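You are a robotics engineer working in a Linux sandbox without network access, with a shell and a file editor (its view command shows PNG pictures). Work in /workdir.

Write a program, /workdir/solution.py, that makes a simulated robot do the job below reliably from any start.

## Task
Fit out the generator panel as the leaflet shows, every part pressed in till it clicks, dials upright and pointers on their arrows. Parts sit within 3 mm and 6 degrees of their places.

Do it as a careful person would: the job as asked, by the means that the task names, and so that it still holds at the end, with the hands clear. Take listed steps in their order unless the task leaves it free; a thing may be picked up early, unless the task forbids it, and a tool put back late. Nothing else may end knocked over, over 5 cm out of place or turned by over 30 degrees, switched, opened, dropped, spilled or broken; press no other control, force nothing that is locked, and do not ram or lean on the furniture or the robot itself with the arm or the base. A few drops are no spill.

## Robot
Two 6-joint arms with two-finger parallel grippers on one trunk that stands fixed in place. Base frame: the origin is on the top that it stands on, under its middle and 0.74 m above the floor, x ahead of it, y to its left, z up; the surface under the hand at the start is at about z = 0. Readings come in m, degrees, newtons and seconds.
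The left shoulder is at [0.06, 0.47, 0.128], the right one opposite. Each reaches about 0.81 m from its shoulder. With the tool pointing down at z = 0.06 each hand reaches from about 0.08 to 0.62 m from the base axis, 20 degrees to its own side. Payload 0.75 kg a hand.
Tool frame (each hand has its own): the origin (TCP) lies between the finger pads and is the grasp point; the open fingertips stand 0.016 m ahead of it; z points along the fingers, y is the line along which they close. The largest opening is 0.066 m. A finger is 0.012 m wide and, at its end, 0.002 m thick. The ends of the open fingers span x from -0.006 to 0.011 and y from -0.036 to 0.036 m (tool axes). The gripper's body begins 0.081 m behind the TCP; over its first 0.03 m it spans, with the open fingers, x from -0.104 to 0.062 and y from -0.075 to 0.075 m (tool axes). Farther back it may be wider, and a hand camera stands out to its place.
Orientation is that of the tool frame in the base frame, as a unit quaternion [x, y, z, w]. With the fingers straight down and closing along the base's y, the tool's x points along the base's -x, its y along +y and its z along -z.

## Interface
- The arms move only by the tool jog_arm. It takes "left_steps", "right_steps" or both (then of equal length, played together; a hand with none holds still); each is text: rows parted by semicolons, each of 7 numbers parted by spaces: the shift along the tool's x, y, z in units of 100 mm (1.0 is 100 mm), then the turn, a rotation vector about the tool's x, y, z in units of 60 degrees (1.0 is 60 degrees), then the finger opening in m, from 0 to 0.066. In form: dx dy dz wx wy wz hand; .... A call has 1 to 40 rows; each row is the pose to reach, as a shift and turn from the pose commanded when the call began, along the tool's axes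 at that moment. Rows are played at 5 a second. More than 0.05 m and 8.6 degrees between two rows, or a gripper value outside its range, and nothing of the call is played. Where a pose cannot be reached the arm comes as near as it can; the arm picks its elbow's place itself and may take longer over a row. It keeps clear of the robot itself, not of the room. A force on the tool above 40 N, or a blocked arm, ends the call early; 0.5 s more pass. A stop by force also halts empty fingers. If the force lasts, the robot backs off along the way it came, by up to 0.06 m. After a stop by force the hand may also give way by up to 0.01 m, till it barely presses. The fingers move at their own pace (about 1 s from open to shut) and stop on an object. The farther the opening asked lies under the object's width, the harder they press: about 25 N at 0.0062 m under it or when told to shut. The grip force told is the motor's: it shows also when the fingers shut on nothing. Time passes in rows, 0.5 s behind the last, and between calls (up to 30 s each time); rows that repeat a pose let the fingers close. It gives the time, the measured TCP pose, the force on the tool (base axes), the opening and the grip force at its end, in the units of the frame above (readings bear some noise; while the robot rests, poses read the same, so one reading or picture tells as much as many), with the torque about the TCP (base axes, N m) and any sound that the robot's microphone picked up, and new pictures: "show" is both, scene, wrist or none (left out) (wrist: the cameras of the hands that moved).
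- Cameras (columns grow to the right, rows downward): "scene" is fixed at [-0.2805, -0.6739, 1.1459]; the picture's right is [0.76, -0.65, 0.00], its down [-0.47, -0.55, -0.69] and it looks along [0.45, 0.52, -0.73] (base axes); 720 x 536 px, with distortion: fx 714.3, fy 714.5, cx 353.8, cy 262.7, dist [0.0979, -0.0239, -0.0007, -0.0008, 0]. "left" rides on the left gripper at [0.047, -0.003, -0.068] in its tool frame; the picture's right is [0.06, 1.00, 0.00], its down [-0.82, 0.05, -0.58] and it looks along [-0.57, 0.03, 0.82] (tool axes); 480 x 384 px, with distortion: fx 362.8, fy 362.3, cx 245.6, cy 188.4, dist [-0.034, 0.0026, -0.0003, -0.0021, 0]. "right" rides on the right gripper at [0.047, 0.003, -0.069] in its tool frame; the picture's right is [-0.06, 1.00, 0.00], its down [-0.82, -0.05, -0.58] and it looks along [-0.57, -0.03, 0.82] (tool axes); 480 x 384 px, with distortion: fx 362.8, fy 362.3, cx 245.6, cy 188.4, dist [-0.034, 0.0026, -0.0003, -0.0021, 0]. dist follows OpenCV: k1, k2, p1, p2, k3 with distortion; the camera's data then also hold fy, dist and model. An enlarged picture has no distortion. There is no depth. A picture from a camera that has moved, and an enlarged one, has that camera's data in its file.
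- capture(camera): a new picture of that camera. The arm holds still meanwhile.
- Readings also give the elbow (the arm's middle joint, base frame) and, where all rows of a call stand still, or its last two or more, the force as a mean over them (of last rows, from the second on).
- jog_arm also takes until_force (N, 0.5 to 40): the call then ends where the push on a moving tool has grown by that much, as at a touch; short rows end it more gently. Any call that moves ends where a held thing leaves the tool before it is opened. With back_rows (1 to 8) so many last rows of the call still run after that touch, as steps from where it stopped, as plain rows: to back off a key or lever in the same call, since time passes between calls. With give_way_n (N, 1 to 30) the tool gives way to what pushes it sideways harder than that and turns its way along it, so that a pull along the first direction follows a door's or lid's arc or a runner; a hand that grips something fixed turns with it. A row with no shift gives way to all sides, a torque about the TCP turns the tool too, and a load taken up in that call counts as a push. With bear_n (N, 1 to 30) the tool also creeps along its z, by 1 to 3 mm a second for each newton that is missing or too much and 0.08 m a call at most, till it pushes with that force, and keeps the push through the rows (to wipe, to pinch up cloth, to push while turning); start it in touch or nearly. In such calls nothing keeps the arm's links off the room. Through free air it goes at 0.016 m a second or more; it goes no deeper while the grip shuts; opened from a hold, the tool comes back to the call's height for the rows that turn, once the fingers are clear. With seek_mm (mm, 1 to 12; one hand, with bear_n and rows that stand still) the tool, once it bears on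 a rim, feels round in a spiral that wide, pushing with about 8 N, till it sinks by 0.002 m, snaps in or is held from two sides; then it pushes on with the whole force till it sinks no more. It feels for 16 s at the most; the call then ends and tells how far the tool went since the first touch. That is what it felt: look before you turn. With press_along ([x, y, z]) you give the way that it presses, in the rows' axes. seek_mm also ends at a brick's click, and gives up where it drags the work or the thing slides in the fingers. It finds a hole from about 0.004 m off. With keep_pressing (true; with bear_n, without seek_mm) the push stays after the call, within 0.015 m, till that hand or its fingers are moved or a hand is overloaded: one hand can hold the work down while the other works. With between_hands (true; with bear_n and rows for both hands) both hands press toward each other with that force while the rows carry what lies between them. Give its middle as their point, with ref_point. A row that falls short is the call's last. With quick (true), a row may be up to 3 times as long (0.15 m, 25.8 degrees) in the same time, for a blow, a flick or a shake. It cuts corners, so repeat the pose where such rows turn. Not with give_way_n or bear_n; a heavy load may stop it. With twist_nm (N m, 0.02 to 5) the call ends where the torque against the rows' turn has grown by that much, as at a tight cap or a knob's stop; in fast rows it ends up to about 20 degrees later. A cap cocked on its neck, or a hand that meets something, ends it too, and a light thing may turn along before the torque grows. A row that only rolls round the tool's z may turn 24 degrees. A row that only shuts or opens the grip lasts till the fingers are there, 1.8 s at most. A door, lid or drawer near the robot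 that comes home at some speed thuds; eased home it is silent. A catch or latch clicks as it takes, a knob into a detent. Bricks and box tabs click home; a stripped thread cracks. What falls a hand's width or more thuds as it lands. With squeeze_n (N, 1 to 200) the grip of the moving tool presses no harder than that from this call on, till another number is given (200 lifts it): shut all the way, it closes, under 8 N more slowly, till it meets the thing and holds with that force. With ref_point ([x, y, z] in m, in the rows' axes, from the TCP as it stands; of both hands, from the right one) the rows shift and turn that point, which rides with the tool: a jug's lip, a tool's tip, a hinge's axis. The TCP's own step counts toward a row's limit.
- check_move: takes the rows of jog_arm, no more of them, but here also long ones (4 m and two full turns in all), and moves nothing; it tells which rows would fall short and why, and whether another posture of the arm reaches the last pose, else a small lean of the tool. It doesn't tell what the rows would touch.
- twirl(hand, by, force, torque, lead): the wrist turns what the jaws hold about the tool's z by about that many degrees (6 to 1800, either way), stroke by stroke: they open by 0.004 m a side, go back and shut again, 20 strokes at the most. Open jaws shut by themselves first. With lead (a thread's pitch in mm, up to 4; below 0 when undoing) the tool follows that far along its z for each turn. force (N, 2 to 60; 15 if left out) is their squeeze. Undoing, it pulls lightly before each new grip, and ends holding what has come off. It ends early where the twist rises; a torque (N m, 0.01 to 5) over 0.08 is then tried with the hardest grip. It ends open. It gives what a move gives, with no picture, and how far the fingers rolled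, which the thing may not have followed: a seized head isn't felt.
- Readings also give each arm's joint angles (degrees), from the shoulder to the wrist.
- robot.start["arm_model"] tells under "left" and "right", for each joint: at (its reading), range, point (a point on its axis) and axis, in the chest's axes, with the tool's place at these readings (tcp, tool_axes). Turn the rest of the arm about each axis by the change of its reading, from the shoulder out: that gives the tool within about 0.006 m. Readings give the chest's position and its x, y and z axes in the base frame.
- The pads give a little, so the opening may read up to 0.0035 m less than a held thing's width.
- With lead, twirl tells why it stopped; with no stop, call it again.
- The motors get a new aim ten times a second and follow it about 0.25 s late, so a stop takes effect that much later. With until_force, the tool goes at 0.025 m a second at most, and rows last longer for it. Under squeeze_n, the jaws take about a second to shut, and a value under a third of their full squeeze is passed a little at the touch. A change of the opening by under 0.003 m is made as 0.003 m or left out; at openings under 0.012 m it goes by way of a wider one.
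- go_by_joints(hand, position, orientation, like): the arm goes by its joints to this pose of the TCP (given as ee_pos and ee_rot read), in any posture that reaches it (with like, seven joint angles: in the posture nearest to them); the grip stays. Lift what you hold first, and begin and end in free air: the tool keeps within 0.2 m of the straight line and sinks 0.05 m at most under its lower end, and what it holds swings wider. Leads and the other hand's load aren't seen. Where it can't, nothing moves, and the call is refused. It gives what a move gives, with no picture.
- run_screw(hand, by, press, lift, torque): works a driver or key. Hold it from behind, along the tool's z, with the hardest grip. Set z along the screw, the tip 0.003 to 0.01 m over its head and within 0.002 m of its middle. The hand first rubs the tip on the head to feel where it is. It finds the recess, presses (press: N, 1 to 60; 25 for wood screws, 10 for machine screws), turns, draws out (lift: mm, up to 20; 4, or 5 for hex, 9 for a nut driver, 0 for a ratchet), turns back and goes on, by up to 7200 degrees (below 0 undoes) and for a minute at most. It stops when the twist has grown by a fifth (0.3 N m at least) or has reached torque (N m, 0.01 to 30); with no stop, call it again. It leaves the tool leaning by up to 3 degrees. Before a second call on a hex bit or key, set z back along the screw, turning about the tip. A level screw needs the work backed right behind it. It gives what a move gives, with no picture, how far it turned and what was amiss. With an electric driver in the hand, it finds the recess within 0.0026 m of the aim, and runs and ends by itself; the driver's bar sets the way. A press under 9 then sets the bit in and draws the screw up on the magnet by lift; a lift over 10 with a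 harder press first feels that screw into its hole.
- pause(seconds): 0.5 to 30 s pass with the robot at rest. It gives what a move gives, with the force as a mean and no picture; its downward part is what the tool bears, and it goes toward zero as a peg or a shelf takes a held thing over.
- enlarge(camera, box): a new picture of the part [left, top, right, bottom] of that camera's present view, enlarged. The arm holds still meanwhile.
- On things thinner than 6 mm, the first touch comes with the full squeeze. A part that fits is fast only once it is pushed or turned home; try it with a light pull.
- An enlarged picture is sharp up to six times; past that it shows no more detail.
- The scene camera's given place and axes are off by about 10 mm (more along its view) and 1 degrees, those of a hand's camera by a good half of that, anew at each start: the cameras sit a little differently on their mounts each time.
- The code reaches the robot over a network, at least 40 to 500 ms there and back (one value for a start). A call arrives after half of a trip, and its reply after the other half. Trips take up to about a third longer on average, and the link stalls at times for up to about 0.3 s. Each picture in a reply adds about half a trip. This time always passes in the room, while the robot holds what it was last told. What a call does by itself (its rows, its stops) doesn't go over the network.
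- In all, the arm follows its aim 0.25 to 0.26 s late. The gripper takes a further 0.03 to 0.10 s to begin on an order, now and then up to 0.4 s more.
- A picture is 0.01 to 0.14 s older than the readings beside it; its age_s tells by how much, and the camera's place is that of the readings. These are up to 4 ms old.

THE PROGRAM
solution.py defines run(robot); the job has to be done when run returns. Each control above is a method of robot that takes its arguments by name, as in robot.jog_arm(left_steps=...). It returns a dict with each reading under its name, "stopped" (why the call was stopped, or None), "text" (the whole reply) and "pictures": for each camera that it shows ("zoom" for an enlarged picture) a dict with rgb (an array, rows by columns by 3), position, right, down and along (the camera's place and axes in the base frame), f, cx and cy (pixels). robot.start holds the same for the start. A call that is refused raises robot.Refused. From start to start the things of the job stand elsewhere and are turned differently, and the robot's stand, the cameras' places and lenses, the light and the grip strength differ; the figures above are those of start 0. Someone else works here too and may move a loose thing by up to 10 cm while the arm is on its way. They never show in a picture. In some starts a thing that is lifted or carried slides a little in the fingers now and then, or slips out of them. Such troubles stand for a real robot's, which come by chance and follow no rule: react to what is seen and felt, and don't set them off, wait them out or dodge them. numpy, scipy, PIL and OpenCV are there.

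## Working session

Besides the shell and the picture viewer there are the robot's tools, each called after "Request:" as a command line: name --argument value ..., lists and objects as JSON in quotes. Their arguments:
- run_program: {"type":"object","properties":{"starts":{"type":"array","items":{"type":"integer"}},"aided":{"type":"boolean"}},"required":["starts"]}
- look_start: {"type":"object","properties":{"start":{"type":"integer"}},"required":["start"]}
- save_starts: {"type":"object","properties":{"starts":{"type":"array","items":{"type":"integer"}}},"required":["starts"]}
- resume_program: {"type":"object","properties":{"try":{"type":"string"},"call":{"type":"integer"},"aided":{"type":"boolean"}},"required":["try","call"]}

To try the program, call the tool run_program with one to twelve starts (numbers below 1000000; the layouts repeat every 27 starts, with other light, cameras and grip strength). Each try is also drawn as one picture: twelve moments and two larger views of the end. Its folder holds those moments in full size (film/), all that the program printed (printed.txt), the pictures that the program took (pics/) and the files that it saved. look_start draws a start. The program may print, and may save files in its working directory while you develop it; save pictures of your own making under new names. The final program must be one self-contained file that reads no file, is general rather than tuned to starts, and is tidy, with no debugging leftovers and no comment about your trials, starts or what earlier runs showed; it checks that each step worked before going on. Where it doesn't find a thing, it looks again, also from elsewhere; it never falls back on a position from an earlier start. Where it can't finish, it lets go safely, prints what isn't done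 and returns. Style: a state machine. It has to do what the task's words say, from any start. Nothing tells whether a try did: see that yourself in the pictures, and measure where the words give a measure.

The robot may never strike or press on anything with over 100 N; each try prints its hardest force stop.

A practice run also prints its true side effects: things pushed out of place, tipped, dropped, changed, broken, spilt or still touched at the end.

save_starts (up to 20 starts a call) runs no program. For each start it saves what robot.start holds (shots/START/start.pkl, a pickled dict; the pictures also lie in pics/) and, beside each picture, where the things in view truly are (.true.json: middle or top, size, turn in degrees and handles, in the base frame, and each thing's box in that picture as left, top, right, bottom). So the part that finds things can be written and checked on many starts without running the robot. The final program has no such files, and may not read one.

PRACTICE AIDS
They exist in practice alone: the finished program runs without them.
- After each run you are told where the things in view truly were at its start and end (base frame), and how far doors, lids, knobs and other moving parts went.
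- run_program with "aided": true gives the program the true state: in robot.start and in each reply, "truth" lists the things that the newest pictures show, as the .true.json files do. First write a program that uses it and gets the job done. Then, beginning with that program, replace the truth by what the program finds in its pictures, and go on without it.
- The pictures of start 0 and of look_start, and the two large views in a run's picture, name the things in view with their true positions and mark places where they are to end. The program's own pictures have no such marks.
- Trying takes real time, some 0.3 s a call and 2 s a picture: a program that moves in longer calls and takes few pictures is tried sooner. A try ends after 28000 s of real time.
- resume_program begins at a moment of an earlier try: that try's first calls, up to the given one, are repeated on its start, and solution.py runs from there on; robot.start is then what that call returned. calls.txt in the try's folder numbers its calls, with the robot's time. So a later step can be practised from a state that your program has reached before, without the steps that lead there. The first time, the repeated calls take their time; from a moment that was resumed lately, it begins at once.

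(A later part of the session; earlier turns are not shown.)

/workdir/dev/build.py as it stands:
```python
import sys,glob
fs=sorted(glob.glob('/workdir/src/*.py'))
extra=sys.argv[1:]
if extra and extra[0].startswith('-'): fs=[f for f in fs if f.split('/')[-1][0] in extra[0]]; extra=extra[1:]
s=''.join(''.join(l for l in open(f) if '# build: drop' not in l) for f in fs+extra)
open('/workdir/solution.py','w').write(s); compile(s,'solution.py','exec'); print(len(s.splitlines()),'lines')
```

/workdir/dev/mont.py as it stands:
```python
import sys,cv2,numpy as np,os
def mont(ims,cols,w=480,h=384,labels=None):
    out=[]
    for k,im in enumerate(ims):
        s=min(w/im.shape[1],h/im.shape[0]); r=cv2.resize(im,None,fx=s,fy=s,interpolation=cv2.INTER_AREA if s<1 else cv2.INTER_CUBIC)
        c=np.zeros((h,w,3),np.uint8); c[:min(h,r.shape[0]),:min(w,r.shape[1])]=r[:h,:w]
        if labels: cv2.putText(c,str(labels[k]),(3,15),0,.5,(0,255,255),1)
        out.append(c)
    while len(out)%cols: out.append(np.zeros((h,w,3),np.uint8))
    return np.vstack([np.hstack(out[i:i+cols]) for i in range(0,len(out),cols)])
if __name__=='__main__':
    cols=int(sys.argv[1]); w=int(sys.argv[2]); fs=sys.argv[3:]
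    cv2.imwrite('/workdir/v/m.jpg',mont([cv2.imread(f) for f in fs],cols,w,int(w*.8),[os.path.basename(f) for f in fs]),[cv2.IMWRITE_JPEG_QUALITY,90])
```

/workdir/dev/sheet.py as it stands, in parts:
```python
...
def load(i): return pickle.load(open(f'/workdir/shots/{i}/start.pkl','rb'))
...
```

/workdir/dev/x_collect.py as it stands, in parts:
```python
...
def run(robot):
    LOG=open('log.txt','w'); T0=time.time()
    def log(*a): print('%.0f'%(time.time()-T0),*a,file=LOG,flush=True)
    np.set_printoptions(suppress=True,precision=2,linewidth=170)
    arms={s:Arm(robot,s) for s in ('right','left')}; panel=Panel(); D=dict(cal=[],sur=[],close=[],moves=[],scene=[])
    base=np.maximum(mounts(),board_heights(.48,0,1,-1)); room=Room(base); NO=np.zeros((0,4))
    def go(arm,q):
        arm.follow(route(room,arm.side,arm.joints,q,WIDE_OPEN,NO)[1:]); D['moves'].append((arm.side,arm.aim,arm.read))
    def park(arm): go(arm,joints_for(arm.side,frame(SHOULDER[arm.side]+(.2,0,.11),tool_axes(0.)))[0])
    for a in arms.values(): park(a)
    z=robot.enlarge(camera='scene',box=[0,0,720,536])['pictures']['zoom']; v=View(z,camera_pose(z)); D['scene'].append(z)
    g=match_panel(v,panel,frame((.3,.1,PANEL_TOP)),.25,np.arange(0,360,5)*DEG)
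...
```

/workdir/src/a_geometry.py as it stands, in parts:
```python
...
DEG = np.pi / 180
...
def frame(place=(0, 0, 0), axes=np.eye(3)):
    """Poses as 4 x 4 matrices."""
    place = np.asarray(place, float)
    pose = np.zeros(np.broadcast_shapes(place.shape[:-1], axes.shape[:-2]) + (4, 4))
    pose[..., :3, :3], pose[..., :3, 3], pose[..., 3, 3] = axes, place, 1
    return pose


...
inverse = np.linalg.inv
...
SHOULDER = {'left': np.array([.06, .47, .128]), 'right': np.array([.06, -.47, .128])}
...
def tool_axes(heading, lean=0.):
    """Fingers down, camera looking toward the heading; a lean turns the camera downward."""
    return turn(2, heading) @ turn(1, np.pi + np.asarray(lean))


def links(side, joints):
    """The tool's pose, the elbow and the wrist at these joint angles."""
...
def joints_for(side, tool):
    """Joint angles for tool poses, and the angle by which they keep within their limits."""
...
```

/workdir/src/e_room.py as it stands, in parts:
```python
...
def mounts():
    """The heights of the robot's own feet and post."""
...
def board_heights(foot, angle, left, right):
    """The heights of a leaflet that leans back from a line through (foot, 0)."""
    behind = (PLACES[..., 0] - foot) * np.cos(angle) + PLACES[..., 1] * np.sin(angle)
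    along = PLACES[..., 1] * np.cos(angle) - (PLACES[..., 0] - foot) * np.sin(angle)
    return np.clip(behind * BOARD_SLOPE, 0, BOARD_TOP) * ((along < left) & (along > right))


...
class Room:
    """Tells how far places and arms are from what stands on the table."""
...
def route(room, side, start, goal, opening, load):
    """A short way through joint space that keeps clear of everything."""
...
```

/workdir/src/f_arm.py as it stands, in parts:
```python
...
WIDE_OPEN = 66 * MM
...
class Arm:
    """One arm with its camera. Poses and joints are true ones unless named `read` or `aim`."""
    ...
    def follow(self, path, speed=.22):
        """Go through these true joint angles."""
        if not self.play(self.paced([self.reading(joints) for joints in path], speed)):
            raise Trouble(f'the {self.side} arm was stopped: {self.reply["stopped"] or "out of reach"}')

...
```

Request:
run_program --starts '[0,1,5,9,11,15,22,24]' --aided true

```text
start 0: the program crashed; ended at 17 s after 8 calls; force stops 0; side effects: none; picture: runs/011_start0/film.png
truly, at the start (base frame, m): generator panel middle [0.24, 0.128, 0.033], turned 179.0 degrees; square speed meter middle [0.43, 0.423, 0.02], turned -36.0 degrees; round oil gauge middle [0.443, -0.134, 0.02], turned -105.0 degrees; alarm buzzer middle [0.278, 0.352, 0.017], turned 99.0 degrees; red mushroom button middle [0.265, -0.169, 0.024], turned 39.0 degrees; panel bulb middle [0.182, 0.301, 0.007], turned 164.0 degrees; panel bulb middle [0.311, -0.058, 0.007], turned -119.0 degrees; panel bulb middle [0.453, 0.178, 0.007], turned 123.0 degrees; panel bulb middle [0.332, 0.28, 0.007], turned -160.0 degrees; white lamp lens middle [0.236, -0.078, 0.014], turned 117.0 degrees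; green lamp lens middle [0.416, 0.282, 0.014], turned 5.0 degrees; orange lamp lens middle [0.362, -0.158, 0.014], turned 8.0 degrees; red lamp lens middle [0.302, 0.444, 0.014], turned -50.0 degrees; blue push button middle [0.415, -0.03, 0.013], turned -25.0 degrees; green push button middle [0.569, 0.459, 0.013], turned -81.0 degrees; red push button middle [0.199, -0.148, 0.013], turned 158.0 degrees
truly, at the end (base frame, m): generator panel middle [0.24, 0.128, 0.033], turned 179.0 degrees; square speed meter middle [0.43, 0.423, 0.02], turned -36.0 degrees; round oil gauge middle [0.443, -0.134, 0.02], turned -105.0 degrees; alarm buzzer middle [0.278, 0.352, 0.017], turned 99.0 degrees; red mushroom button middle [0.265, -0.169, 0.024], turned 39.0 degrees; panel bulb middle [0.182, 0.301, 0.007], turned 164.0 degrees; panel bulb middle [0.311, -0.058, 0.007], turned -119.0 degrees; panel bulb middle [0.453, 0.178, 0.007], turned 123.0 degrees; panel bulb middle [0.332, 0.28, 0.007], turned -160.0 degrees; white lamp lens middle [0.236, -0.078, 0.014], turned 117.0 degrees; green lamp lens middle [0.416, 0.282, 0.014], turned 5.0 degrees; orange lamp lens middle [0.362, -0.158, 0.014], turned 8.0 degrees; red lamp lens middle [0.302, 0.444, 0.014], turned -50.0 degrees; blue push button middle [0.415, -0.03, 0.013], turned -25.0 degrees; green push button middle [0.569, 0.459, 0.013], turned -81.0 degrees; red push button middle [0.199, -0.148, 0.013], turned 158.0 degrees
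Traceback (most recent call last):
  File "solution.py", line 714, in run
    q=J[gain.argmax()]; used.append(q); go(arm,q)
                                        ~~^^^^^^^
  File "solution.py", line 696, in go
    arm.follow(route(room,arm.side,arm.joints,q,WIDE_OPEN,NO)[1:]); D['moves'].append((arm.side,arm.aim,arm.read))
    ~~~~~~~~~~^^^^^^^^^^^^^^^^^^^^^^^^^^^^^^^^^^^^^^^^^^^^^^^^^^^^
  File "solution.py", line 634, in follow
    raise Trouble(f'the {self.side} arm was stopped: {self.reply["stopped"] or "out of reach"}')
<run_path>.Trouble: the left arm was stopped: out of reach

start 1: the program crashed; ended at 48 s after 22 calls; force stops 0; side effects: none; picture: runs/011_start1/film.png
truly, at the start (base frame, m): generator panel middle [0.299, 0.109, 0.033], turned 1.0 degrees; square speed meter middle [0.331, 0.478, 0.02], turned 51.0 degrees; round oil gauge middle [0.335, -0.133, 0.02], turned -54.0 degrees; alarm buzzer middle [0.089, 0.33, 0.017], turned 116.0 degrees; red mushroom button middle [0.315, -0.051, 0.024], turned 55.0 degrees; panel bulb middle [0.468, 0.268, 0.007], turned 141.0 degrees; panel bulb middle [0.45, -0.059, 0.007], turned -79.0 degrees; panel bulb middle [0.323, 0.324, 0.007], turned 133.0 degrees; panel bulb middle [0.33, -0.227, 0.007], turned -157.0 degrees; green lamp lens middle [0.218, 0.298, 0.014], turned 117.0 degrees; orange lamp lens middle [0.22, -0.2, 0.014], turned -67.0 degrees; red lamp lens middle [0.585, 0.381, 0.014], turned 171.0 degrees; blue push button middle [0.226, -0.057, 0.013], turned 95.0 degrees; green push button middle [0.178, 0.391, 0.013], turned 151.0 degrees; red push button middle [0.133, -0.096, 0.013], turned 71.0 degrees; yellow push button middle [0.41, 0.335, 0.013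], turned 134.0 degrees
truly, at the end (base frame, m): generator panel middle [0.299, 0.109, 0.033], turned 1.0 degrees; square speed meter middle [0.331, 0.478, 0.02], turned 51.0 degrees; round oil gauge middle [0.335, -0.133, 0.02], turned -54.0 degrees; alarm buzzer middle [0.089, 0.33, 0.017], turned 116.0 degrees; red mushroom button middle [0.315, -0.051, 0.024], turned 55.0 degrees; panel bulb middle [0.468, 0.268, 0.007], turned 141.0 degrees; panel bulb middle [0.45, -0.059, 0.007], turned -79.0 degrees; panel bulb middle [0.323, 0.324, 0.007], turned 133.0 degrees; panel bulb middle [0.33, -0.227, 0.007], turned -157.0 degrees; white lamp lens middle [0.422, -0.192, 0.014], turned -162.0 degrees; green lamp lens middle [0.218, 0.298, 0.014], turned 117.0 degrees; orange lamp lens middle [0.22, -0.2, 0.014], turned -67.0 degrees; red lamp lens middle [0.585, 0.381, 0.014], turned 171.0 degrees; blue push button middle [0.226, -0.057, 0.013], turned 95.0 degrees; green push button middle [0.178, 0.391, 0.013], turned 151.0 degrees; red push button middle [0.133, -0.096, 0.013], turned 71.0 degrees
Traceback (most recent call last):
  File "solution.py", line 714, in run
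    q=J[gain.argmax()]; used.append(q); go(arm,q)
                                        ~~^^^^^^^
  File "solution.py", line 696, in go
    arm.follow(route(room,arm.side,arm.joints,q,WIDE_OPEN,NO)[1:]); D['moves'].append((arm.side,arm.aim,arm.read))
    ~~~~~~~~~~^^^^^^^^^^^^^^^^^^^^^^^^^^^^^^^^^^^^^^^^^^^^^^^^^^^^
  File "solution.py", line 634, in follow
    raise Trouble(f'the {self.side} arm was stopped: {self.reply["stopped"] or "out of reach"}')
<run_path>.Trouble: the left arm was stopped: out of reach

start 5: the program crashed; ended at 30 s after 15 calls; force stops 0; side effects: none; picture: runs/011_start5/film.png
truly, at the start (base frame, m): generator panel middle [0.32, 0.11, 0.033], turned -90.0 degrees; square speed meter middle [0.446, 0.42, 0.02], turned -96.0 degrees; round oil gauge middle [0.433, -0.205, 0.02], turned 19.0 degrees; alarm buzzer middle [0.251, 0.347, 0.017], turned 142.0 degrees; red mushroom button middle [0.326, -0.146, 0.024], turned -158.0 degrees; panel bulb middle [0.176, 0.276, 0.007], turned -148.0 degrees; panel bulb middle [0.321, -0.088, 0.007], turned 130.0 degrees; panel bulb middle [0.469, 0.229, 0.007], turned -119.0 degrees; panel bulb middle [0.262, -0.134, 0.007], turned 55.0 degrees; white lamp lens middle [0.525, -0.158, 0.014], turned -146.0 degrees; green lamp lens middle [0.223, 0.443, 0.014], turned -110.0 degrees; orange lamp lens middle [0.621, -0.18, 0.014], turned -168.0 degrees; red lamp lens middle [0.387, 0.335, 0.014], turned -14.0 degrees; blue push button middle [0.453, -0.101, 0.013], turned -12.0 degrees; green push button middle [0.119, 0.133, 0.013], turned -65.0 degrees; red push button middle [0.238, -0.18, 0.013], turned 178.0 degrees
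truly, at the end (base frame, m): generator panel middle [0.32, 0.11, 0.033], turned -90.0 degrees; square speed meter middle [0.446, 0.42, 0.02], turned -96.0 degrees; round oil gauge middle [0.433, -0.205, 0.02], turned 19.0 degrees; alarm buzzer middle [0.251, 0.347, 0.017], turned 142.0 degrees; panel bulb middle [0.176, 0.276, 0.007], turned -148.0 degrees; panel bulb middle [0.469, 0.229, 0.007], turned -119.0 degrees; panel bulb middle [0.262, -0.134, 0.007], turned 55.0 degrees; white lamp lens middle [0.525, -0.158, 0.014], turned -146.0 degrees; green lamp lens middle [0.223, 0.443, 0.014], turned -110.0 degrees; orange lamp lens middle [0.621, -0.18, 0.014], turned -168.0 degrees; red lamp lens middle [0.387, 0.335, 0.014], turned -14.0 degrees; green push button middle [0.119, 0.133, 0.013], turned -65.0 degrees; red push button middle [0.238, -0.18, 0.013], turned 178.0 degrees; yellow push button middle [0.15, 0.053, 0.013], turned -104.0 degrees; black pointer knob middle [0.517, 0.362, 0.009], turned -72.0 degrees; grey pointer knob middle [0.161, -0.067, 0.009], turned -123.0 degrees
Traceback (most recent call last):
  File "solution.py", line 714, in run
    q=J[gain.argmax()]; used.append(q); go(arm,q)
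                                        ~~^^^^^^^
  File "solution.py", line 696, in go
    arm.follow(route(room,arm.side,arm.joints,q,WIDE_OPEN,NO)[1:]); D['moves'].append((arm.side,arm.aim,arm.read))
    ~~~~~~~~~~^^^^^^^^^^^^^^^^^^^^^^^^^^^^^^^^^^^^^^^^^^^^^^^^^^^^
  File "solution.py", line 634, in follow
    raise Trouble(f'the {self.side} arm was stopped: {self.reply["stopped"] or "out of reach"}')
<run_path>.Trouble: the left arm was stopped: out of reach

start 9: the program crashed; ended at 17 s after 8 calls; force stops 0; side effects: none; picture: runs/011_start9/film.png
truly, at the start (base frame, m): generator panel middle [0.271, 0.116, 0.033], turned 180.0 degrees; square speed meter middle [0.452, 0.276, 0.02], turned -77.0 degrees; round oil gauge middle [0.442, -0.108, 0.02], turned -68.0 degrees; alarm buzzer middle [0.513, 0.432, 0.017], turned -64.0 degrees; red mushroom button middle [0.114, -0.197, 0.024], turned -134.0 degrees; panel bulb middle [0.255, 0.442, 0.007], turned -21.0 degrees; panel bulb middle [0.239, -0.029, 0.007], turned 160.0 degrees; panel bulb middle [0.088, 0.297, 0.007], turned -92.0 degrees; panel bulb middle [0.455, -0.189, 0.007], turned 43.0 degrees; white lamp lens middle [0.13, -0.038, 0.014], turned -138.0 degrees; green lamp lens middle [0.299, 0.302, 0.014], turned -169.0 degrees; orange lamp lens middle [0.428, -0.029, 0.014], turned 147.0 degrees; red lamp lens middle [0.351, 0.312, 0.014], turned 64.0 degrees; blue push button middle [0.254, -0.147, 0.013], turned 104.0 degrees; green push button middle [0.178, 0.283, 0.013], turned 96.0 degrees; red push button middle [0.26, -0.084, 0.013], turned -129.0 degrees
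truly, at the end (base frame, m): generator panel middle [0.271, 0.116, 0.033], turned 180.0 degrees; square speed meter middle [0.452, 0.276, 0.02], turned -77.0 degrees; round oil gauge middle [0.442, -0.108, 0.02], turned -68.0 degrees; alarm buzzer middle [0.513, 0.432, 0.017], turned -64.0 degrees; red mushroom button middle [0.114, -0.197, 0.024], turned -134.0 degrees; panel bulb middle [0.255, 0.442, 0.007], turned -21.0 degrees; panel bulb middle [0.239, -0.029, 0.007], turned 160.0 degrees; panel bulb middle [0.088, 0.297, 0.007], turned -92.0 degrees; panel bulb middle [0.455, -0.189, 0.007], turned 43.0 degrees; white lamp lens middle [0.13, -0.038, 0.014], turned -138.0 degrees; green lamp lens middle [0.299, 0.302, 0.014], turned -169.0 degrees; orange lamp lens middle [0.428, -0.029, 0.014], turned 147.0 degrees; red lamp lens middle [0.351, 0.312, 0.014], turned 64.0 degrees; blue push button middle [0.254, -0.147, 0.013], turned 104.0 degrees; green push button middle [0.178, 0.283, 0.013], turned 96.0 degrees; red push button middle [0.26, -0.084, 0.013], turned -129.0 degrees
Traceback (most recent call last):
  File "solution.py", line 714, in run
    q=J[gain.argmax()]; used.append(q); go(arm,q)
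                                        ~~^^^^^^^
  File "solution.py", line 696, in go
    arm.follow(route(room,arm.side,arm.joints,q,WIDE_OPEN,NO)[1:]); D['moves'].append((arm.side,arm.aim,arm.read))
    ~~~~~~~~~~^^^^^^^^^^^^^^^^^^^^^^^^^^^^^^^^^^^^^^^^^^^^^^^^^^^^
  File "solution.py", line 634, in follow
    raise Trouble(f'the {self.side} arm was stopped: {self.reply["stopped"] or "out of reach"}')
<run_path>.Trouble: the left arm was stopped: out of reach

start 11: the program crashed; ended at 37 s after 17 calls; force stops 0; side effects: none; picture: runs/011_start11/film.png
truly, at the start (base frame, m): generator panel middle [0.296, 0.078, 0.033], turned 172.0 degrees; square speed meter middle [0.579, 0.425, 0.02], turned 130.0 degrees; round oil gauge middle [0.512, -0.198, 0.02], turned -22.0 degrees; alarm buzzer middle [0.402, 0.432, 0.017], turned -114.0 degrees; red mushroom button middle [0.273, -0.151, 0.024], turned -109.0 degrees; panel bulb middle [0.518, 0.42, 0.007], turned -68.0 degrees; panel bulb middle [0.167, -0.17, 0.007], turned -142.0 degrees; panel bulb middle [0.063, 0.247, 0.007], turned -156.0 degrees; panel bulb middle [0.514, -0.13, 0.007], turned 30.0 degrees; white lamp lens middle [0.368, -0.093, 0.014], turned -39.0 degrees; green lamp lens middle [0.34, 0.243, 0.014], turned -150.0 degrees; orange lamp lens middle [0.446, -0.138, 0.014], turned 87.0 degrees; red lamp lens middle [0.255, 0.474, 0.014], turned 108.0 degrees; blue push button middle [0.136, -0.119, 0.013], turned -164.0 degrees; green push button middle [0.344, 0.338, 0.013], turned 142.0 degrees; red push button middle [0.196, -0.087, 0.013], turned 94.0 degrees
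truly, at the end (base frame, m): generator panel middle [0.296, 0.078, 0.033], turned 172.0 degrees; square speed meter middle [0.579, 0.425, 0.02], turned 130.0 degrees; round oil gauge middle [0.512, -0.198, 0.02], turned -22.0 degrees; alarm buzzer middle [0.402, 0.432, 0.017], turned -114.0 degrees; red mushroom button middle [0.273, -0.151, 0.024], turned -109.0 degrees; panel bulb middle [0.518, 0.42, 0.007], turned -68.0 degrees; panel bulb middle [0.167, -0.17, 0.007], turned -142.0 degrees; panel bulb middle [0.063, 0.247, 0.007], turned -156.0 degrees; white lamp lens middle [0.368, -0.093, 0.014], turned -39.0 degrees; green lamp lens middle [0.34, 0.243, 0.014], turned -150.0 degrees; orange lamp lens middle [0.446, -0.138, 0.014], turned 87.0 degrees; blue push button middle [0.136, -0.119, 0.013], turned -164.0 degrees; green push button middle [0.344, 0.338, 0.013], turned 142.0 degrees; red push button middle [0.196, -0.087, 0.013], turned 94.0 degrees; yellow push button middle [0.464, 0.437, 0.013], turned -28.0 degrees; black pointer knob middle [0.477, 0.36, 0.009], turned 73.0 degrees
Traceback (most recent call last):
  File "solution.py", line 714, in run
    q=J[gain.argmax()]; used.append(q); go(arm,q)
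                                        ~~^^^^^^^
  File "solution.py", line 696, in go
    arm.follow(route(room,arm.side,arm.joints,q,WIDE_OPEN,NO)[1:]); D['moves'].append((arm.side,arm.aim,arm.read))
    ~~~~~~~~~~^^^^^^^^^^^^^^^^^^^^^^^^^^^^^^^^^^^^^^^^^^^^^^^^^^^^
  File "solution.py", line 634, in follow
    raise Trouble(f'the {self.side} arm was stopped: {self.reply["stopped"] or "out of reach"}')
<run_path>.Trouble: the left arm was stopped: out of reach

start 15: the program crashed; ended at 73 s after 36 calls; force stops 0; side effects: none; picture: runs/011_start15/film.png
truly, at the start (base frame, m): generator panel middle [0.32, 0.11, 0.033], turned -90.0 degrees; square speed meter middle [0.108, 0.287, 0.02], turned 61.0 degrees; round oil gauge middle [0.52, -0.174, 0.02], turned 136.0 degrees; alarm buzzer middle [0.221, 0.309, 0.017], turned -146.0 degrees; red mushroom button middle [0.257, -0.14, 0.024], turned -28.0 degrees; panel bulb middle [0.335, 0.423, 0.007], turned -149.0 degrees; panel bulb middle [0.314, -0.08, 0.007], turned 100.0 degrees; panel bulb middle [0.463, 0.13, 0.007], turned -38.0 degrees; panel bulb middle [0.342, -0.205, 0.007], turned -100.0 degrees; white lamp lens middle [0.117, 0.159, 0.014], turned 74.0 degrees; green lamp lens middle [0.329, 0.322, 0.014], turned 143.0 degrees; orange lamp lens middle [0.15, 0.045, 0.014], turned -121.0 degrees; red lamp lens middle [0.597, 0.447, 0.014], turned 53.0 degrees; blue push button middle [0.39, -0.093, 0.013], turned 145.0 degrees; green push button middle [0.246, 0.398, 0.013], turned 91.0 degrees; red push button middle [0.084, -0.084, 0.013], turned -47.0 degrees
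truly, at the end (base frame, m): generator panel middle [0.32, 0.11, 0.033], turned -90.0 degrees; square speed meter middle [0.108, 0.287, 0.02], turned 61.0 degrees; round oil gauge middle [0.52, -0.174, 0.02], turned 136.0 degrees; alarm buzzer middle [0.221, 0.309, 0.017], turned -146.0 degrees; red mushroom button middle [0.257, -0.14, 0.024], turned -28.0 degrees; panel bulb middle [0.335, 0.423, 0.007], turned -149.0 degrees; panel bulb middle [0.314, -0.08, 0.007], turned 100.0 degrees; panel bulb middle [0.463, 0.13, 0.007], turned -38.0 degrees; panel bulb middle [0.342, -0.205, 0.007], turned -100.0 degrees; white lamp lens middle [0.117, 0.159, 0.014], turned 74.0 degrees; green lamp lens middle [0.329, 0.322, 0.014], turned 143.0 degrees; orange lamp lens middle [0.15, 0.045, 0.014], turned -121.0 degrees; red lamp lens middle [0.597, 0.447, 0.014], turned 53.0 degrees; blue push button middle [0.39, -0.093, 0.013], turned 145.0 degrees; green push button middle [0.246, 0.398, 0.013], turned 91.0 degrees; red push button middle [0.084, -0.084, 0.013], turned -47.0 degrees
Traceback (most recent call last):
  File "solution.py", line 714, in run
    q=J[gain.argmax()]; used.append(q); go(arm,q)
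                                        ~~^^^^^^^
  File "solution.py", line 696, in go
    arm.follow(route(room,arm.side,arm.joints,q,WIDE_OPEN,NO)[1:]); D['moves'].append((arm.side,arm.aim,arm.read))
    ~~~~~~~~~~^^^^^^^^^^^^^^^^^^^^^^^^^^^^^^^^^^^^^^^^^^^^^^^^^^^^
  File "solution.py", line 634, in follow
    raise Trouble(f'the {self.side} arm was stopped: {self.reply["stopped"] or "out of reach"}')
<run_path>.Trouble: the right arm was stopped: out of reach

start 22: the program crashed; ended at 13 s after 7 calls; force stops 0; side effects: none; picture: runs/011_start22/film.png
truly, at the start (base frame, m): generator panel middle [0.288, 0.142, 0.033], turned -90.0 degrees; square speed meter middle [0.452, 0.369, 0.02], turned -34.0 degrees; round oil gauge middle [0.577, -0.223, 0.02], turned -150.0 degrees; alarm buzzer middle [0.276, 0.342, 0.017], turned 74.0 degrees; red mushroom button middle [0.461, -0.055, 0.024], turned 44.0 degrees; panel bulb middle [0.321, 0.389, 0.007], turned 97.0 degrees; panel bulb middle [0.383, -0.117, 0.007], turned -179.0 degrees; panel bulb middle [0.47, 0.439, 0.007], turned 67.0 degrees; panel bulb middle [0.46, -0.15, 0.007], turned 110.0 degrees; white lamp lens middle [0.174, -0.143, 0.014], turned -173.0 degrees; green lamp lens middle [0.429, 0.15, 0.014], turned -36.0 degrees; orange lamp lens middle [0.295, -0.212, 0.014], turned 165.0 degrees; red lamp lens middle [0.517, 0.481, 0.014], turned 62.0 degrees; blue push button middle [0.279, -0.101, 0.013], turned 172.0 degrees; green push button middle [0.436, 0.293, 0.013], turned 104.0 degrees; red push button middle [0.06, -0.069, 0.013], turned 25.0 degrees
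truly, at the end (base frame, m): generator panel middle [0.288, 0.142, 0.033], turned -90.0 degrees; square speed meter middle [0.452, 0.369, 0.02], turned -34.0 degrees; alarm buzzer middle [0.276, 0.342, 0.017], turned 74.0 degrees; panel bulb middle [0.321, 0.389, 0.007], turned 97.0 degrees; panel bulb middle [0.383, -0.117, 0.007], turned -179.0 degrees; panel bulb middle [0.47, 0.439, 0.007], turned 67.0 degrees; white lamp lens middle [0.174, -0.143, 0.014], turned -173.0 degrees; green lamp lens middle [0.429, 0.15, 0.014], turned -36.0 degrees; orange lamp lens middle [0.295, -0.212, 0.014], turned 165.0 degrees; red lamp lens middle [0.517, 0.481, 0.014], turned 62.0 degrees; blue push button middle [0.279, -0.101, 0.013], turned 172.0 degrees; green push button middle [0.436, 0.293, 0.013], turned 104.0 degrees; red push button middle [0.06, -0.069, 0.013], turned 25.0 degrees; yellow push button middle [0.409, 0.439, 0.013], turned -73.0 degrees; black pointer knob middle [0.279, 0.41, 0.009], turned -77.0 degrees; grey pointer knob middle [0.35, -0.229, 0.009], turned -66.0 degrees
Traceback (most recent call last):
  File "solution.py", line 714, in run
    q=J[gain.argmax()]; used.append(q); go(arm,q)
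                                        ~~^^^^^^^
  File "solution.py", line 696, in go
    arm.follow(route(room,arm.side,arm.joints,q,WIDE_OPEN,NO)[1:]); D['moves'].append((arm.side,arm.aim,arm.read))
    ~~~~~~~~~~^^^^^^^^^^^^^^^^^^^^^^^^^^^^^^^^^^^^^^^^^^^^^^^^^^^^
  File "solution.py", line 634, in follow
    raise Trouble(f'the {self.side} arm was stopped: {self.reply["stopped"] or "out of reach"}')
<run_path>.Trouble: the left arm was stopped: out of reach

start 24: the program crashed; ended at 17 s after 8 calls; force stops 0; side effects: none; picture: runs/011_start24/film.png
truly, at the start (base frame, m): generator panel middle [0.267, 0.117, 0.033], turned -1.0 degrees; square speed meter middle [0.555, 0.398, 0.02], turned -20.0 degrees; round oil gauge middle [0.587, -0.232, 0.02], turned -175.0 degrees; alarm buzzer middle [0.248, 0.479, 0.017], turned -173.0 degrees; red mushroom button middle [0.169, -0.107, 0.024], turned -160.0 degrees; panel bulb middle [0.322, 0.349, 0.007], turned 116.0 degrees; panel bulb middle [0.237, -0.101, 0.007], turned -152.0 degrees; panel bulb middle [0.31, 0.253, 0.007], turned -42.0 degrees; panel bulb middle [0.469, -0.204, 0.007], turned 73.0 degrees; white lamp lens middle [0.448, -0.026, 0.014], turned 119.0 degrees; green lamp lens middle [0.247, 0.346, 0.014], turned -10.0 degrees; orange lamp lens middle [0.118, -0.178, 0.014], turned -113.0 degrees; red lamp lens middle [0.226, 0.289, 0.014], turned 8.0 degrees; blue push button middle [0.173, -0.041, 0.013], turned -85.0 degrees; green push button middle [0.459, 0.483, 0.013], turned -61.0 degrees; red push button middle [0.396, -0.192, 0.013], turned -43.0 degrees
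truly, at the end (base frame, m): generator panel middle [0.267, 0.117, 0.033], turned -1.0 degrees; square speed meter middle [0.555, 0.398, 0.02], turned -20.0 degrees; round oil gauge middle [0.587, -0.232, 0.02], turned -175.0 degrees; alarm buzzer middle [0.248, 0.479, 0.017], turned -173.0 degrees; red mushroom button middle [0.169, -0.107, 0.024], turned -160.0 degrees; panel bulb middle [0.322, 0.349, 0.007], turned 116.0 degrees; panel bulb middle [0.237, -0.101, 0.007], turned -152.0 degrees; panel bulb middle [0.31, 0.253, 0.007], turned -42.0 degrees; panel bulb middle [0.469, -0.204, 0.007], turned 73.0 degrees; white lamp lens middle [0.448, -0.026, 0.014], turned 119.0 degrees; green lamp lens middle [0.247, 0.346, 0.014], turned -10.0 degrees; orange lamp lens middle [0.118, -0.178, 0.014], turned -113.0 degrees; red lamp lens middle [0.226, 0.289, 0.014], turned 8.0 degrees; blue push button middle [0.173, -0.041, 0.013], turned -85.0 degrees; green push button middle [0.459, 0.483, 0.013], turned -61.0 degrees; red push button middle [0.396, -0.192, 0.013], turned -43.0 degrees
Traceback (most recent call last):
  File "solution.py", line 714, in run
    q=J[gain.argmax()]; used.append(q); go(arm,q)
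                                        ~~^^^^^^^
  File "solution.py", line 696, in go
    arm.follow(route(room,arm.side,arm.joints,q,WIDE_OPEN,NO)[1:]); D['moves'].append((arm.side,arm.aim,arm.read))
    ~~~~~~~~~~^^^^^^^^^^^^^^^^^^^^^^^^^^^^^^^^^^^^^^^^^^^^^^^^^^^^
  File "solution.py", line 634, in follow
    raise Trouble(f'the {self.side} arm was stopped: {self.reply["stopped"] or "out of reach"}')
<run_path>.Trouble: the left arm was stopped: out of reach
```

```bash
cd /workdir && cat > dev/harness.py <<'E'


# ---- development harness (never part of the final file)
import pickle as _pk, time as _tm, traceback as _tb, builtins as _bi
_run = run
_T0 = _tm.time(); _LOG = None; _REC = None
def log(*a):
    if _LOG: _bi.print('[%d %.0fs]' % (_REC.n, _REC.t), *a, file=_LOG, flush=True)
class _Recorder:
    def __init__(s, robot):
        s.robot, s.start, s.Refused, s.n, s.t = robot, robot.start, robot.Refused, 0, 0
        s.f = open('rec.pkl', 'wb'); _pk.dump(robot.start, s.f)
    def __getattr__(s, name):
        def call(**k):
            r = getattr(s.robot, name)(**k); s.n += 1; s.t = r.get('time_s', s.t)
            lean = {a: b for a, b in r.items() if a != 'pictures'}
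            lean['pictures'] = {c: {a: b for a, b in p.items() if a != 'rgb'} for c, p in r.get('pictures', {}).items()}
            _pk.dump((name, k, lean), s.f); s.f.flush()
            odd = [l for l in r['text'].split('\n') if l and not l.startswith(('time_s', 'left_', 'right_', 'chest', 'left joints', 'right joints'))]
            if name != 'enlarge' and (odd or r.get('stopped')): log('   <', name, r.get('stopped'), ' | '.join(odd)[:420])
            return r
        return call
def run(robot):
    global _LOG, _REC
    np.set_printoptions(suppress=True, precision=2, linewidth=200)
    _LOG = open('log.txt', 'w'); _REC = _Recorder(robot)
    try:
        _run(_REC)
    except Exception as e:
        log(_tb.format_exc()); _bi.print('CRASH', repr(e)[:200])
    log('real %.0f s, cpu %.0f s' % (_tm.time() - _T0, _tm.process_time()))
E
python3 - <<'E'
s=open('dev/x_collect.py').read()
s=s.replace("""    LOG=open('log.txt','w'); T0=time.time()
    def log(*a): print('%.0f'%(time.time()-T0),*a,file=LOG,flush=True)
""","")
open('dev/x_collect.py','w').write(s)
E
python3 dev/build.py dev/x_collect.py dev/harness.py; python3 dev/mont.py 3 640 runs/011_start22/pics/*zoom.png runs/011_start15/pics/0{08,11,13}_zoom.png; ls runs/011_start15/pics | head -40 | tr '\n' ' '
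```

```text
783 lines
000_left.json 000_left.png 000_right.json 000_right.png 000_scene.json 000_scene.png 004_zoom.json 004_zoom.png 008_zoom.json 008_zoom.png 009_zoom.json 009_zoom.png 013_zoom.json 013_zoom.png 016_zoom.json 016_zoom.png 018_zoom.json 018_zoom.png 021_zoom.json 021_zoom.png 023_zoom.json 023_zoom.png 027_zoom.json 027_zoom.png 030_zoom.json 030_zoom.png 037_zoom.json 037_zoom.png 038_zoom.json 038_zoom.png 043_zoom.json 043_zoom.png 046_zoom.json 046_zoom.png [ WARN:0@0.035] global loadsave.cpp:275 findDecoder imread_('runs/011_start15/pics/011_zoom.png'): can't open/read file: check file path/integrity
Traceback (most recent call last):
  File "/workdir/dev/mont.py", line 13, in <module>
    cv2.imwrite('/workdir/v/m.jpg',mont([cv2.imread(f) for f in fs],cols,w,int(w*.8),[os.path.basename(f) for f in fs]),[cv2.IMWRITE_JPEG_QUALITY,90])
                                   ~~~~^^^^^^^^^^^^^^^^^^^^^^^^^^^^^^^^^^^^^^^^^^^^^^^^^^^^^^^^^^^^^^^^^^^^^^^^^^^^^^^^
  File "/workdir/dev/mont.py", line 5, in mont
    s=min(w/im.shape[1],h/im.shape[0]); r=cv2.resize(im,None,fx=s,fy=s,interpolation=cv2.INTER_AREA if s<1 else cv2.INTER_CUBIC)
            ^^^^^^^^
AttributeError: 'NoneType' object has no attribute 'shape'
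```

Request:
run_program --starts '[0]'

```text
start 0: the program ran to its end; ended at 16 s after 8 calls; force stops 0; side effects: none; picture: runs/012_start0/film.png
truly, at the start (base frame, m): generator panel middle [0.24, 0.128, 0.033], turned 179.0 degrees; square speed meter middle [0.43, 0.423, 0.02], turned -36.0 degrees; round oil gauge middle [0.443, -0.134, 0.02], turned -105.0 degrees; alarm buzzer middle [0.278, 0.352, 0.017], turned 99.0 degrees; red mushroom button middle [0.265, -0.169, 0.024], turned 39.0 degrees; panel bulb middle [0.182, 0.301, 0.007], turned 164.0 degrees; panel bulb middle [0.311, -0.058, 0.007], turned -119.0 degrees; panel bulb middle [0.453, 0.178, 0.007], turned 123.0 degrees; panel bulb middle [0.332, 0.28, 0.007], turned -160.0 degrees; white lamp lens middle [0.236, -0.078, 0.014], turned 117.0 degrees; green lamp lens middle [0.416, 0.282, 0.014], turned 5.0 degrees; orange lamp lens middle [0.362, -0.158, 0.014], turned 8.0 degrees; red lamp lens middle [0.302, 0.444, 0.014], turned -50.0 degrees; blue push button middle [0.415, -0.03, 0.013], turned -25.0 degrees; green push button middle [0.569, 0.459, 0.013], turned -81.0 degrees; red push button middle [0.199, -0.148, 0.013], turned 158.0 degrees
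truly, at the end (base frame, m): generator panel middle [0.24, 0.128, 0.033], turned 179.0 degrees; square speed meter middle [0.43, 0.423, 0.02], turned -36.0 degrees; round oil gauge middle [0.443, -0.134, 0.02], turned -105.0 degrees; alarm buzzer middle [0.278, 0.352, 0.017], turned 99.0 degrees; red mushroom button middle [0.265, -0.169, 0.024], turned 39.0 degrees; panel bulb middle [0.182, 0.301, 0.007], turned 164.0 degrees; panel bulb middle [0.311, -0.058, 0.007], turned -119.0 degrees; panel bulb middle [0.453, 0.178, 0.007], turned 123.0 degrees; panel bulb middle [0.332, 0.28, 0.007], turned -160.0 degrees; white lamp lens middle [0.236, -0.078, 0.014], turned 117.0 degrees; green lamp lens middle [0.416, 0.282, 0.014], turned 5.0 degrees; orange lamp lens middle [0.362, -0.158, 0.014], turned 8.0 degrees; red lamp lens middle [0.302, 0.444, 0.014], turned -50.0 degrees; blue push button middle [0.415, -0.03, 0.013], turned -25.0 degrees; green push button middle [0.569, 0.459, 0.013], turned -81.0 degrees; red push button middle [0.199, -0.148, 0.013], turned 158.0 degrees
CRASH Trouble('the left arm was stopped: out of reach')
```

```bash
cd /workdir && head -8 runs/012_start0/log.txt | cut -c1-600; python3 - <<'E'
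import pickle
f=open('runs/012_start0/rec.pkl','rb'); L=[]
try:
    while 1: L.append(pickle.load(f))
except EOFError: pass
print(L[-1][1]); print(L[-1][2]['text'][:1200]); print(L[-2][2]['text'][:600])
E
python3 dev/mont.py 3 640 runs/011_start22/pics/*zoom.png runs/011_start15/pics/0{09,13,16}_zoom.png
```

```text
[3 4s] scene 0.8809201623815968 [0.25 0.13 0.05]
[5 8s] left fingers [-6.    0.91 -0.06  0.36  0.07  0.35] 0.9571428571428572
[6 8s] left 0 429 [-46.  15.  73. -23. 112. -51.] share 0.78 [-13.02 -15.03  -1.46  -2.83  -0.93   1.1 ]
[8 16s]    < jog_arm None left hand out of reach, approached as far as the arm can: row 7 (row 7: the arm would meet the robot's body; short by 0.005 m and 9.0 degrees)
[8 16s] Traceback (most recent call last):
  File "solution.py", line 780, in run
    _run(_REC)
    ~~~~^^^^^^
{'left_steps': '-0.003794 -0.029426 0.021287 -0.033793 0.000546 0.109901 0.066000;-0.008201 -0.058548 0.041085 -0.067175 0.002993 0.219901 0.066000;-0.013328 -0.087591 0.059487 -0.100170 0.007281 0.329964 0.066000;-0.019253 -0.116776 0.076592 -0.132802 0.013358 0.440049 0.066000;-0.026030 -0.146325 0.092504 -0.165100 0.021184 0.550126 0.066000;-0.033688 -0.176454 0.107329 -0.197094 0.030730 0.660156 0.066000;-0.042232 -0.207378 0.121177 -0.228818 0.041976 0.770107 0.066000;-0.051644 -0.239303 0.134162 -0.260309 0.054911 0.879947 0.066000;-0.061885 -0.272428 0.146399 -0.291606 0.069535 0.989637 0.066000;-0.072894 -0.306943 0.158006 -0.322749 0.085857 1.099142 0.066000;-0.084592 -0.343029 0.169101 -0.353784 0.103898 1.208424 0.066000;-0.096880 -0.380855 0.179806 -0.384756 0.123687 1.317441 0.066000;-0.109642 -0.420580 0.190241 -0.415716 0.145265 1.426149 0.066000;-0.122744 -0.462347 0.200529 -0.446717 0.168685 1.534498 0.066000;-0.133371 -0.497320 0.208735 -0.471585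 0.188790 1.620884 0.066000;-0.138706 -0.515347 0.212851 -0.484053 0.199312 1.663969 0.066000'}
time_s: 16.1
left_ee_pos: [0.1861, 0.1656, 0.153]
left_ee_rot: [0.945, 0.296, 0.129, 0.048]
left_ft_force: [4.6, -12.5, 2.9]
left_moment: [0.33, 0.16, 0.18]
left_opening: 0.0661
left_gripper_force: 0.0
left_joint angles: [76.7, -6.9, 0.0, 114.0, -16.4, 69.1, -63.4]
left_elbow: [0.065, 0.4478, 0.4329]
left hand out of reach, approached as far as the arm can: row 7 (row 7: the arm would meet the robot's body; short by 0.005 m and 9.0 degrees)
right_ee_pos: [0.2604, -0.4691, 0.2361]
right_ee_rot: [-0.002, 1.0, -0.001, -0.002]
right_ft_force: [4.8, 1.0, 0.9]
right_moment: [-0.04, -0.1, -0.01]
right_opening: 0.0661
right_gripper_force: 0.2
right_joint angles: [0.4, -29.9, 0.0, 116.5, -0.1, 93.7, 0.1]
right_elbow: [-0.0379, -0.4711, 0.418]
left joints allow a turn about the tool's z of: [110.0, -240.0]
chest position: [-0.0001, 0.0002, 0.1281]
chest axes: [[1.0, 0.0, 0.0], [0.0, 1.0, 0.0], [0.0, 0.0, 1.0]]
time_s: 13.9
left_ee_pos: [0.202, 0.1627, 0.1644]
left_ee_rot: [0.803, 0.592, 0.063, -0.004]
left_ft_force: [5.0, -13.9, 2.4]
left_moment: [0.25, 0.19, 0.08]
left_opening: 0.0661
left_gripper_force: 0.1
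left_joint angles: [69.3, -1.2, 0.0, 104.0, -7.0, 79.6, -36.6]
left_elbow: [0.079, 0.42, 0.429]
right_ee_pos: [0.2606, -0.4691, 0.2361]
right_ee_rot: [-0.002, 1.0, -0.001, -0.002]
right_ft_force: [6.1, 1.0, 1.4]
right_moment: [-0.03, -0.13, -0.04]
right_opening: 0.0661
right_gripper_force: 0.1
right_joint angles: [0.4, -29.9, 0.0, 116.5, -0.1, 93.7, 0.1]
right_elbow: [-0.0379, -0.4711, 0.418]
l
```

View /workdir/v/m.jpg

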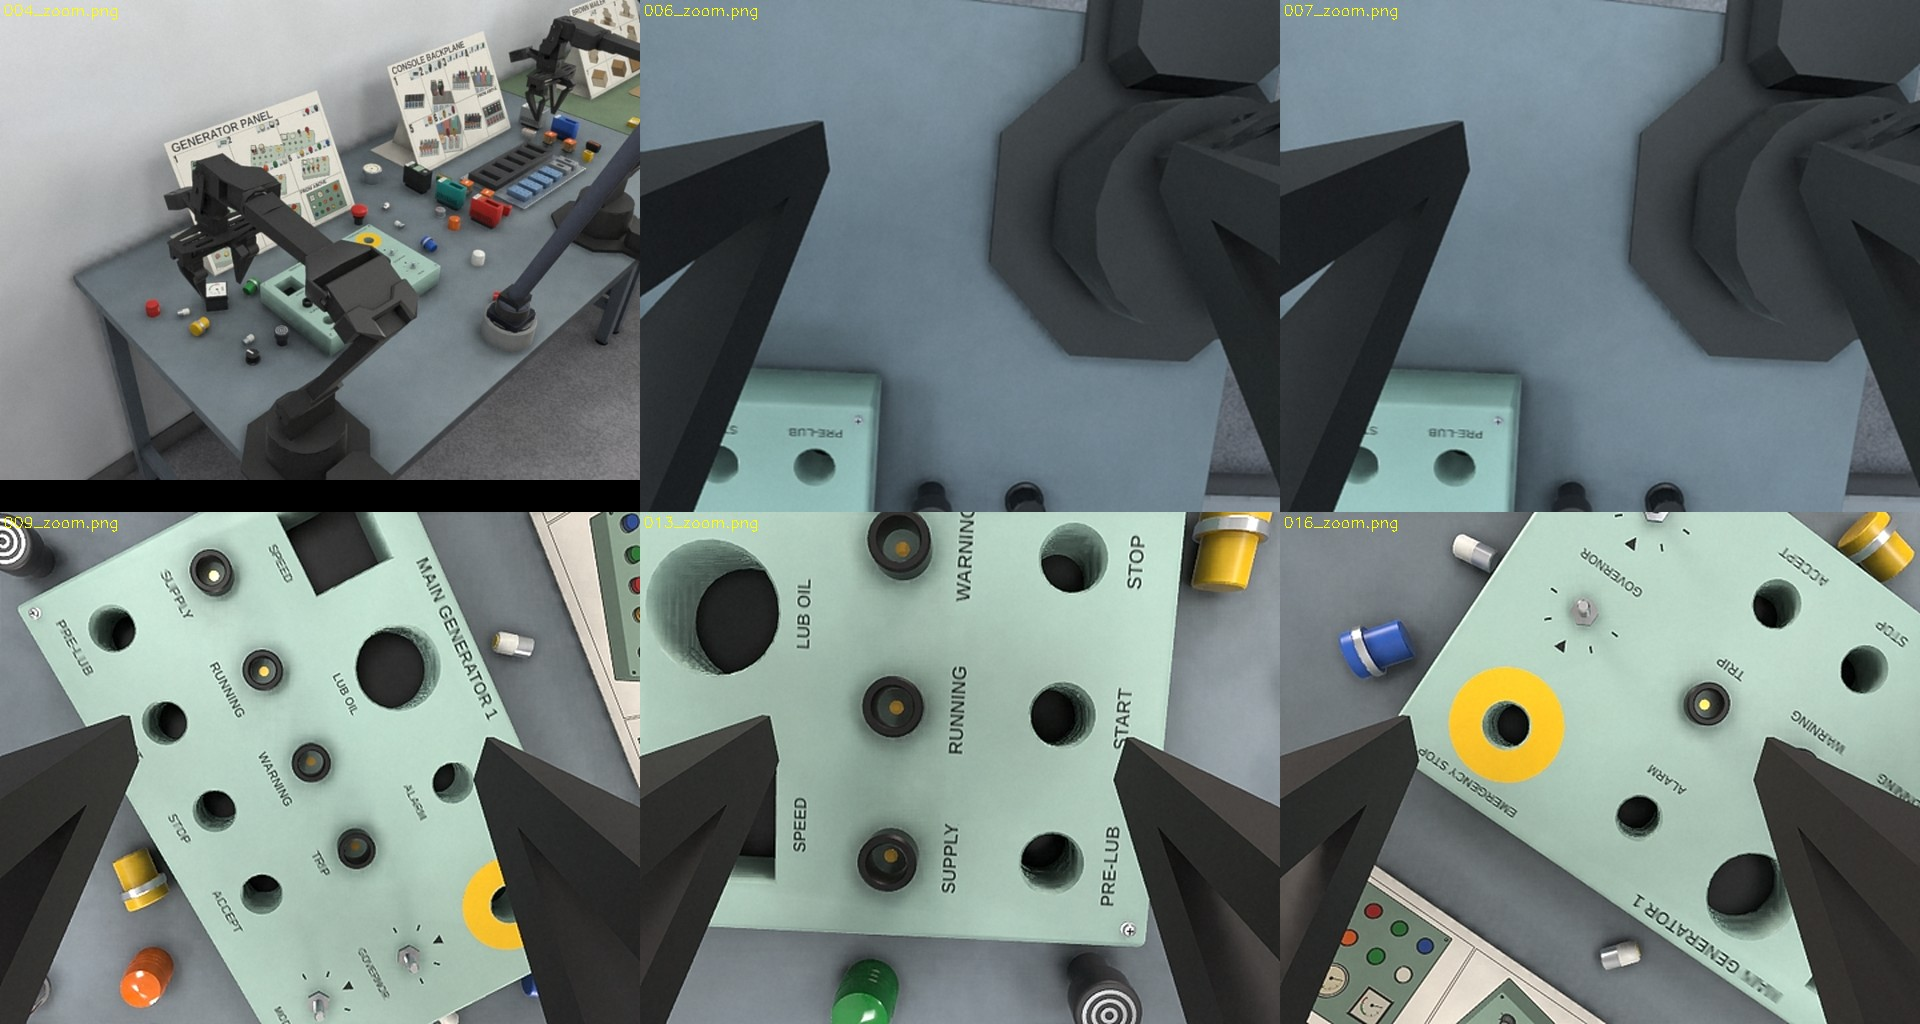

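```bash
cd /workdir && cat > dev/x_probe.py <<'E'
from f_arm import *  # build: drop
import pickle
def run(robot):
    arms={s:Arm(robot,s) for s in ('right','left')}; room=Room(np.maximum(mounts(),board_heights(.48,0,1,-1))); NO=np.zeros((0,4))
    for arm in arms.values():
        arm.follow(route(room,arm.side,arm.joints,joints_for(arm.side,frame(SHOULDER[arm.side]+(.24,0,.11),tool_axes(0.)))[0],WIDE_OPEN,NO)[1:])
    rng=np.random.default_rng(1); out=[]
    while len(out)<420:
        side='left' if len(out)%4 else 'right'; arm=arms[side]; s=1 if side=='left' else -1
        R=tool_axes(rng.uniform(-np.pi,np.pi),rng.choice([0,0,0,-20,-40,20,38])*DEG); z=rng.choice([.02,.02,.04,.1,.2])
        if len(out)<320:
            a=rng.uniform(-30,100)*DEG*s; d=np.array([np.cos(a),np.sin(a),0]); A=d*.3+(0,0,z); B=d*.02+(0,0,z)
        else:
            a=rng.uniform(-100,60)*DEG*s; d=np.array([np.cos(a),np.sin(a),0]); o=SHOULDER[side]*(1,1,0); A=o+d*.3+(0,0,z); B=o+d*.08+(0,0,z)
        T=frame(np.linspace(A,B,29),R); J,m=joints_for(side,T)
        n=np.argmax(np.r_[m<0,True])
        if n<8: continue
        aims=np.vstack([np.linspace(arm.aim,J[0],9)[1:],J[1:n]])
        P=inverse(links(side,arm.aim)[0])@links(side,aims)[0]; W=Rotation.from_matrix(P[:,:3,:3]).as_rotvec()
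        tab=np.c_[P[:,:3,3]/.1,W/(60*DEG),np.full(len(P),.05)]
        try: r=robot.check_move(**{side+'_steps':';'.join(' '.join(f'{x:.6f}' for x in row) for row in tab)})
        except robot.Refused as e: log(e); out.append(None); continue
        out.append((side,aims,r['text']))
    pickle.dump(out,open('data.pkl','wb'))
E
python3 dev/build.py dev/x_probe.py dev/harness.py
```

```text
741 lines
```

Request:
run_program --starts '[0]'

```text
start 0: the program ran to its end; ended at 153 s after 422 calls; force stops 0; side effects: none; picture: runs/013_start0/film.png
truly, at the start (base frame, m): generator panel middle [0.24, 0.128, 0.033], turned 179.0 degrees; square speed meter middle [0.43, 0.423, 0.02], turned -36.0 degrees; round oil gauge middle [0.443, -0.134, 0.02], turned -105.0 degrees; alarm buzzer middle [0.278, 0.352, 0.017], turned 99.0 degrees; red mushroom button middle [0.265, -0.169, 0.024], turned 39.0 degrees; panel bulb middle [0.182, 0.301, 0.007], turned 164.0 degrees; panel bulb middle [0.311, -0.058, 0.007], turned -119.0 degrees; panel bulb middle [0.453, 0.178, 0.007], turned 123.0 degrees; panel bulb middle [0.332, 0.28, 0.007], turned -160.0 degrees; white lamp lens middle [0.236, -0.078, 0.014], turned 117.0 degrees; green lamp lens middle [0.416, 0.282, 0.014], turned 5.0 degrees; orange lamp lens middle [0.362, -0.158, 0.014], turned 8.0 degrees; red lamp lens middle [0.302, 0.444, 0.014], turned -50.0 degrees; blue push button middle [0.415, -0.03, 0.013], turned -25.0 degrees; green push button middle [0.569, 0.459, 0.013], turned -81.0 degrees; red push button middle [0.199, -0.148, 0.013], turned 158.0 degrees
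truly, at the end (base frame, m): generator panel middle [0.24, 0.128, 0.033], turned 179.0 degrees; square speed meter middle [0.43, 0.423, 0.02], turned -36.0 degrees; round oil gauge middle [0.443, -0.134, 0.02], turned -105.0 degrees; alarm buzzer middle [0.278, 0.352, 0.017], turned 99.0 degrees; red mushroom button middle [0.265, -0.169, 0.024], turned 39.0 degrees; panel bulb middle [0.182, 0.301, 0.007], turned 164.0 degrees; panel bulb middle [0.311, -0.058, 0.007], turned -119.0 degrees; panel bulb middle [0.453, 0.178, 0.007], turned 123.0 degrees; panel bulb middle [0.332, 0.28, 0.007], turned -160.0 degrees; white lamp lens middle [0.236, -0.078, 0.014], turned 117.0 degrees; green lamp lens middle [0.416, 0.282, 0.014], turned 5.0 degrees; orange lamp lens middle [0.362, -0.158, 0.014], turned 8.0 degrees; red lamp lens middle [0.302, 0.444, 0.014], turned -50.0 degrees; blue push button middle [0.415, -0.03, 0.013], turned -25.0 degrees; green push button middle [0.569, 0.459, 0.013], turned -81.0 degrees; red push button middle [0.199, -0.148, 0.013], turned 158.0 degrees
```

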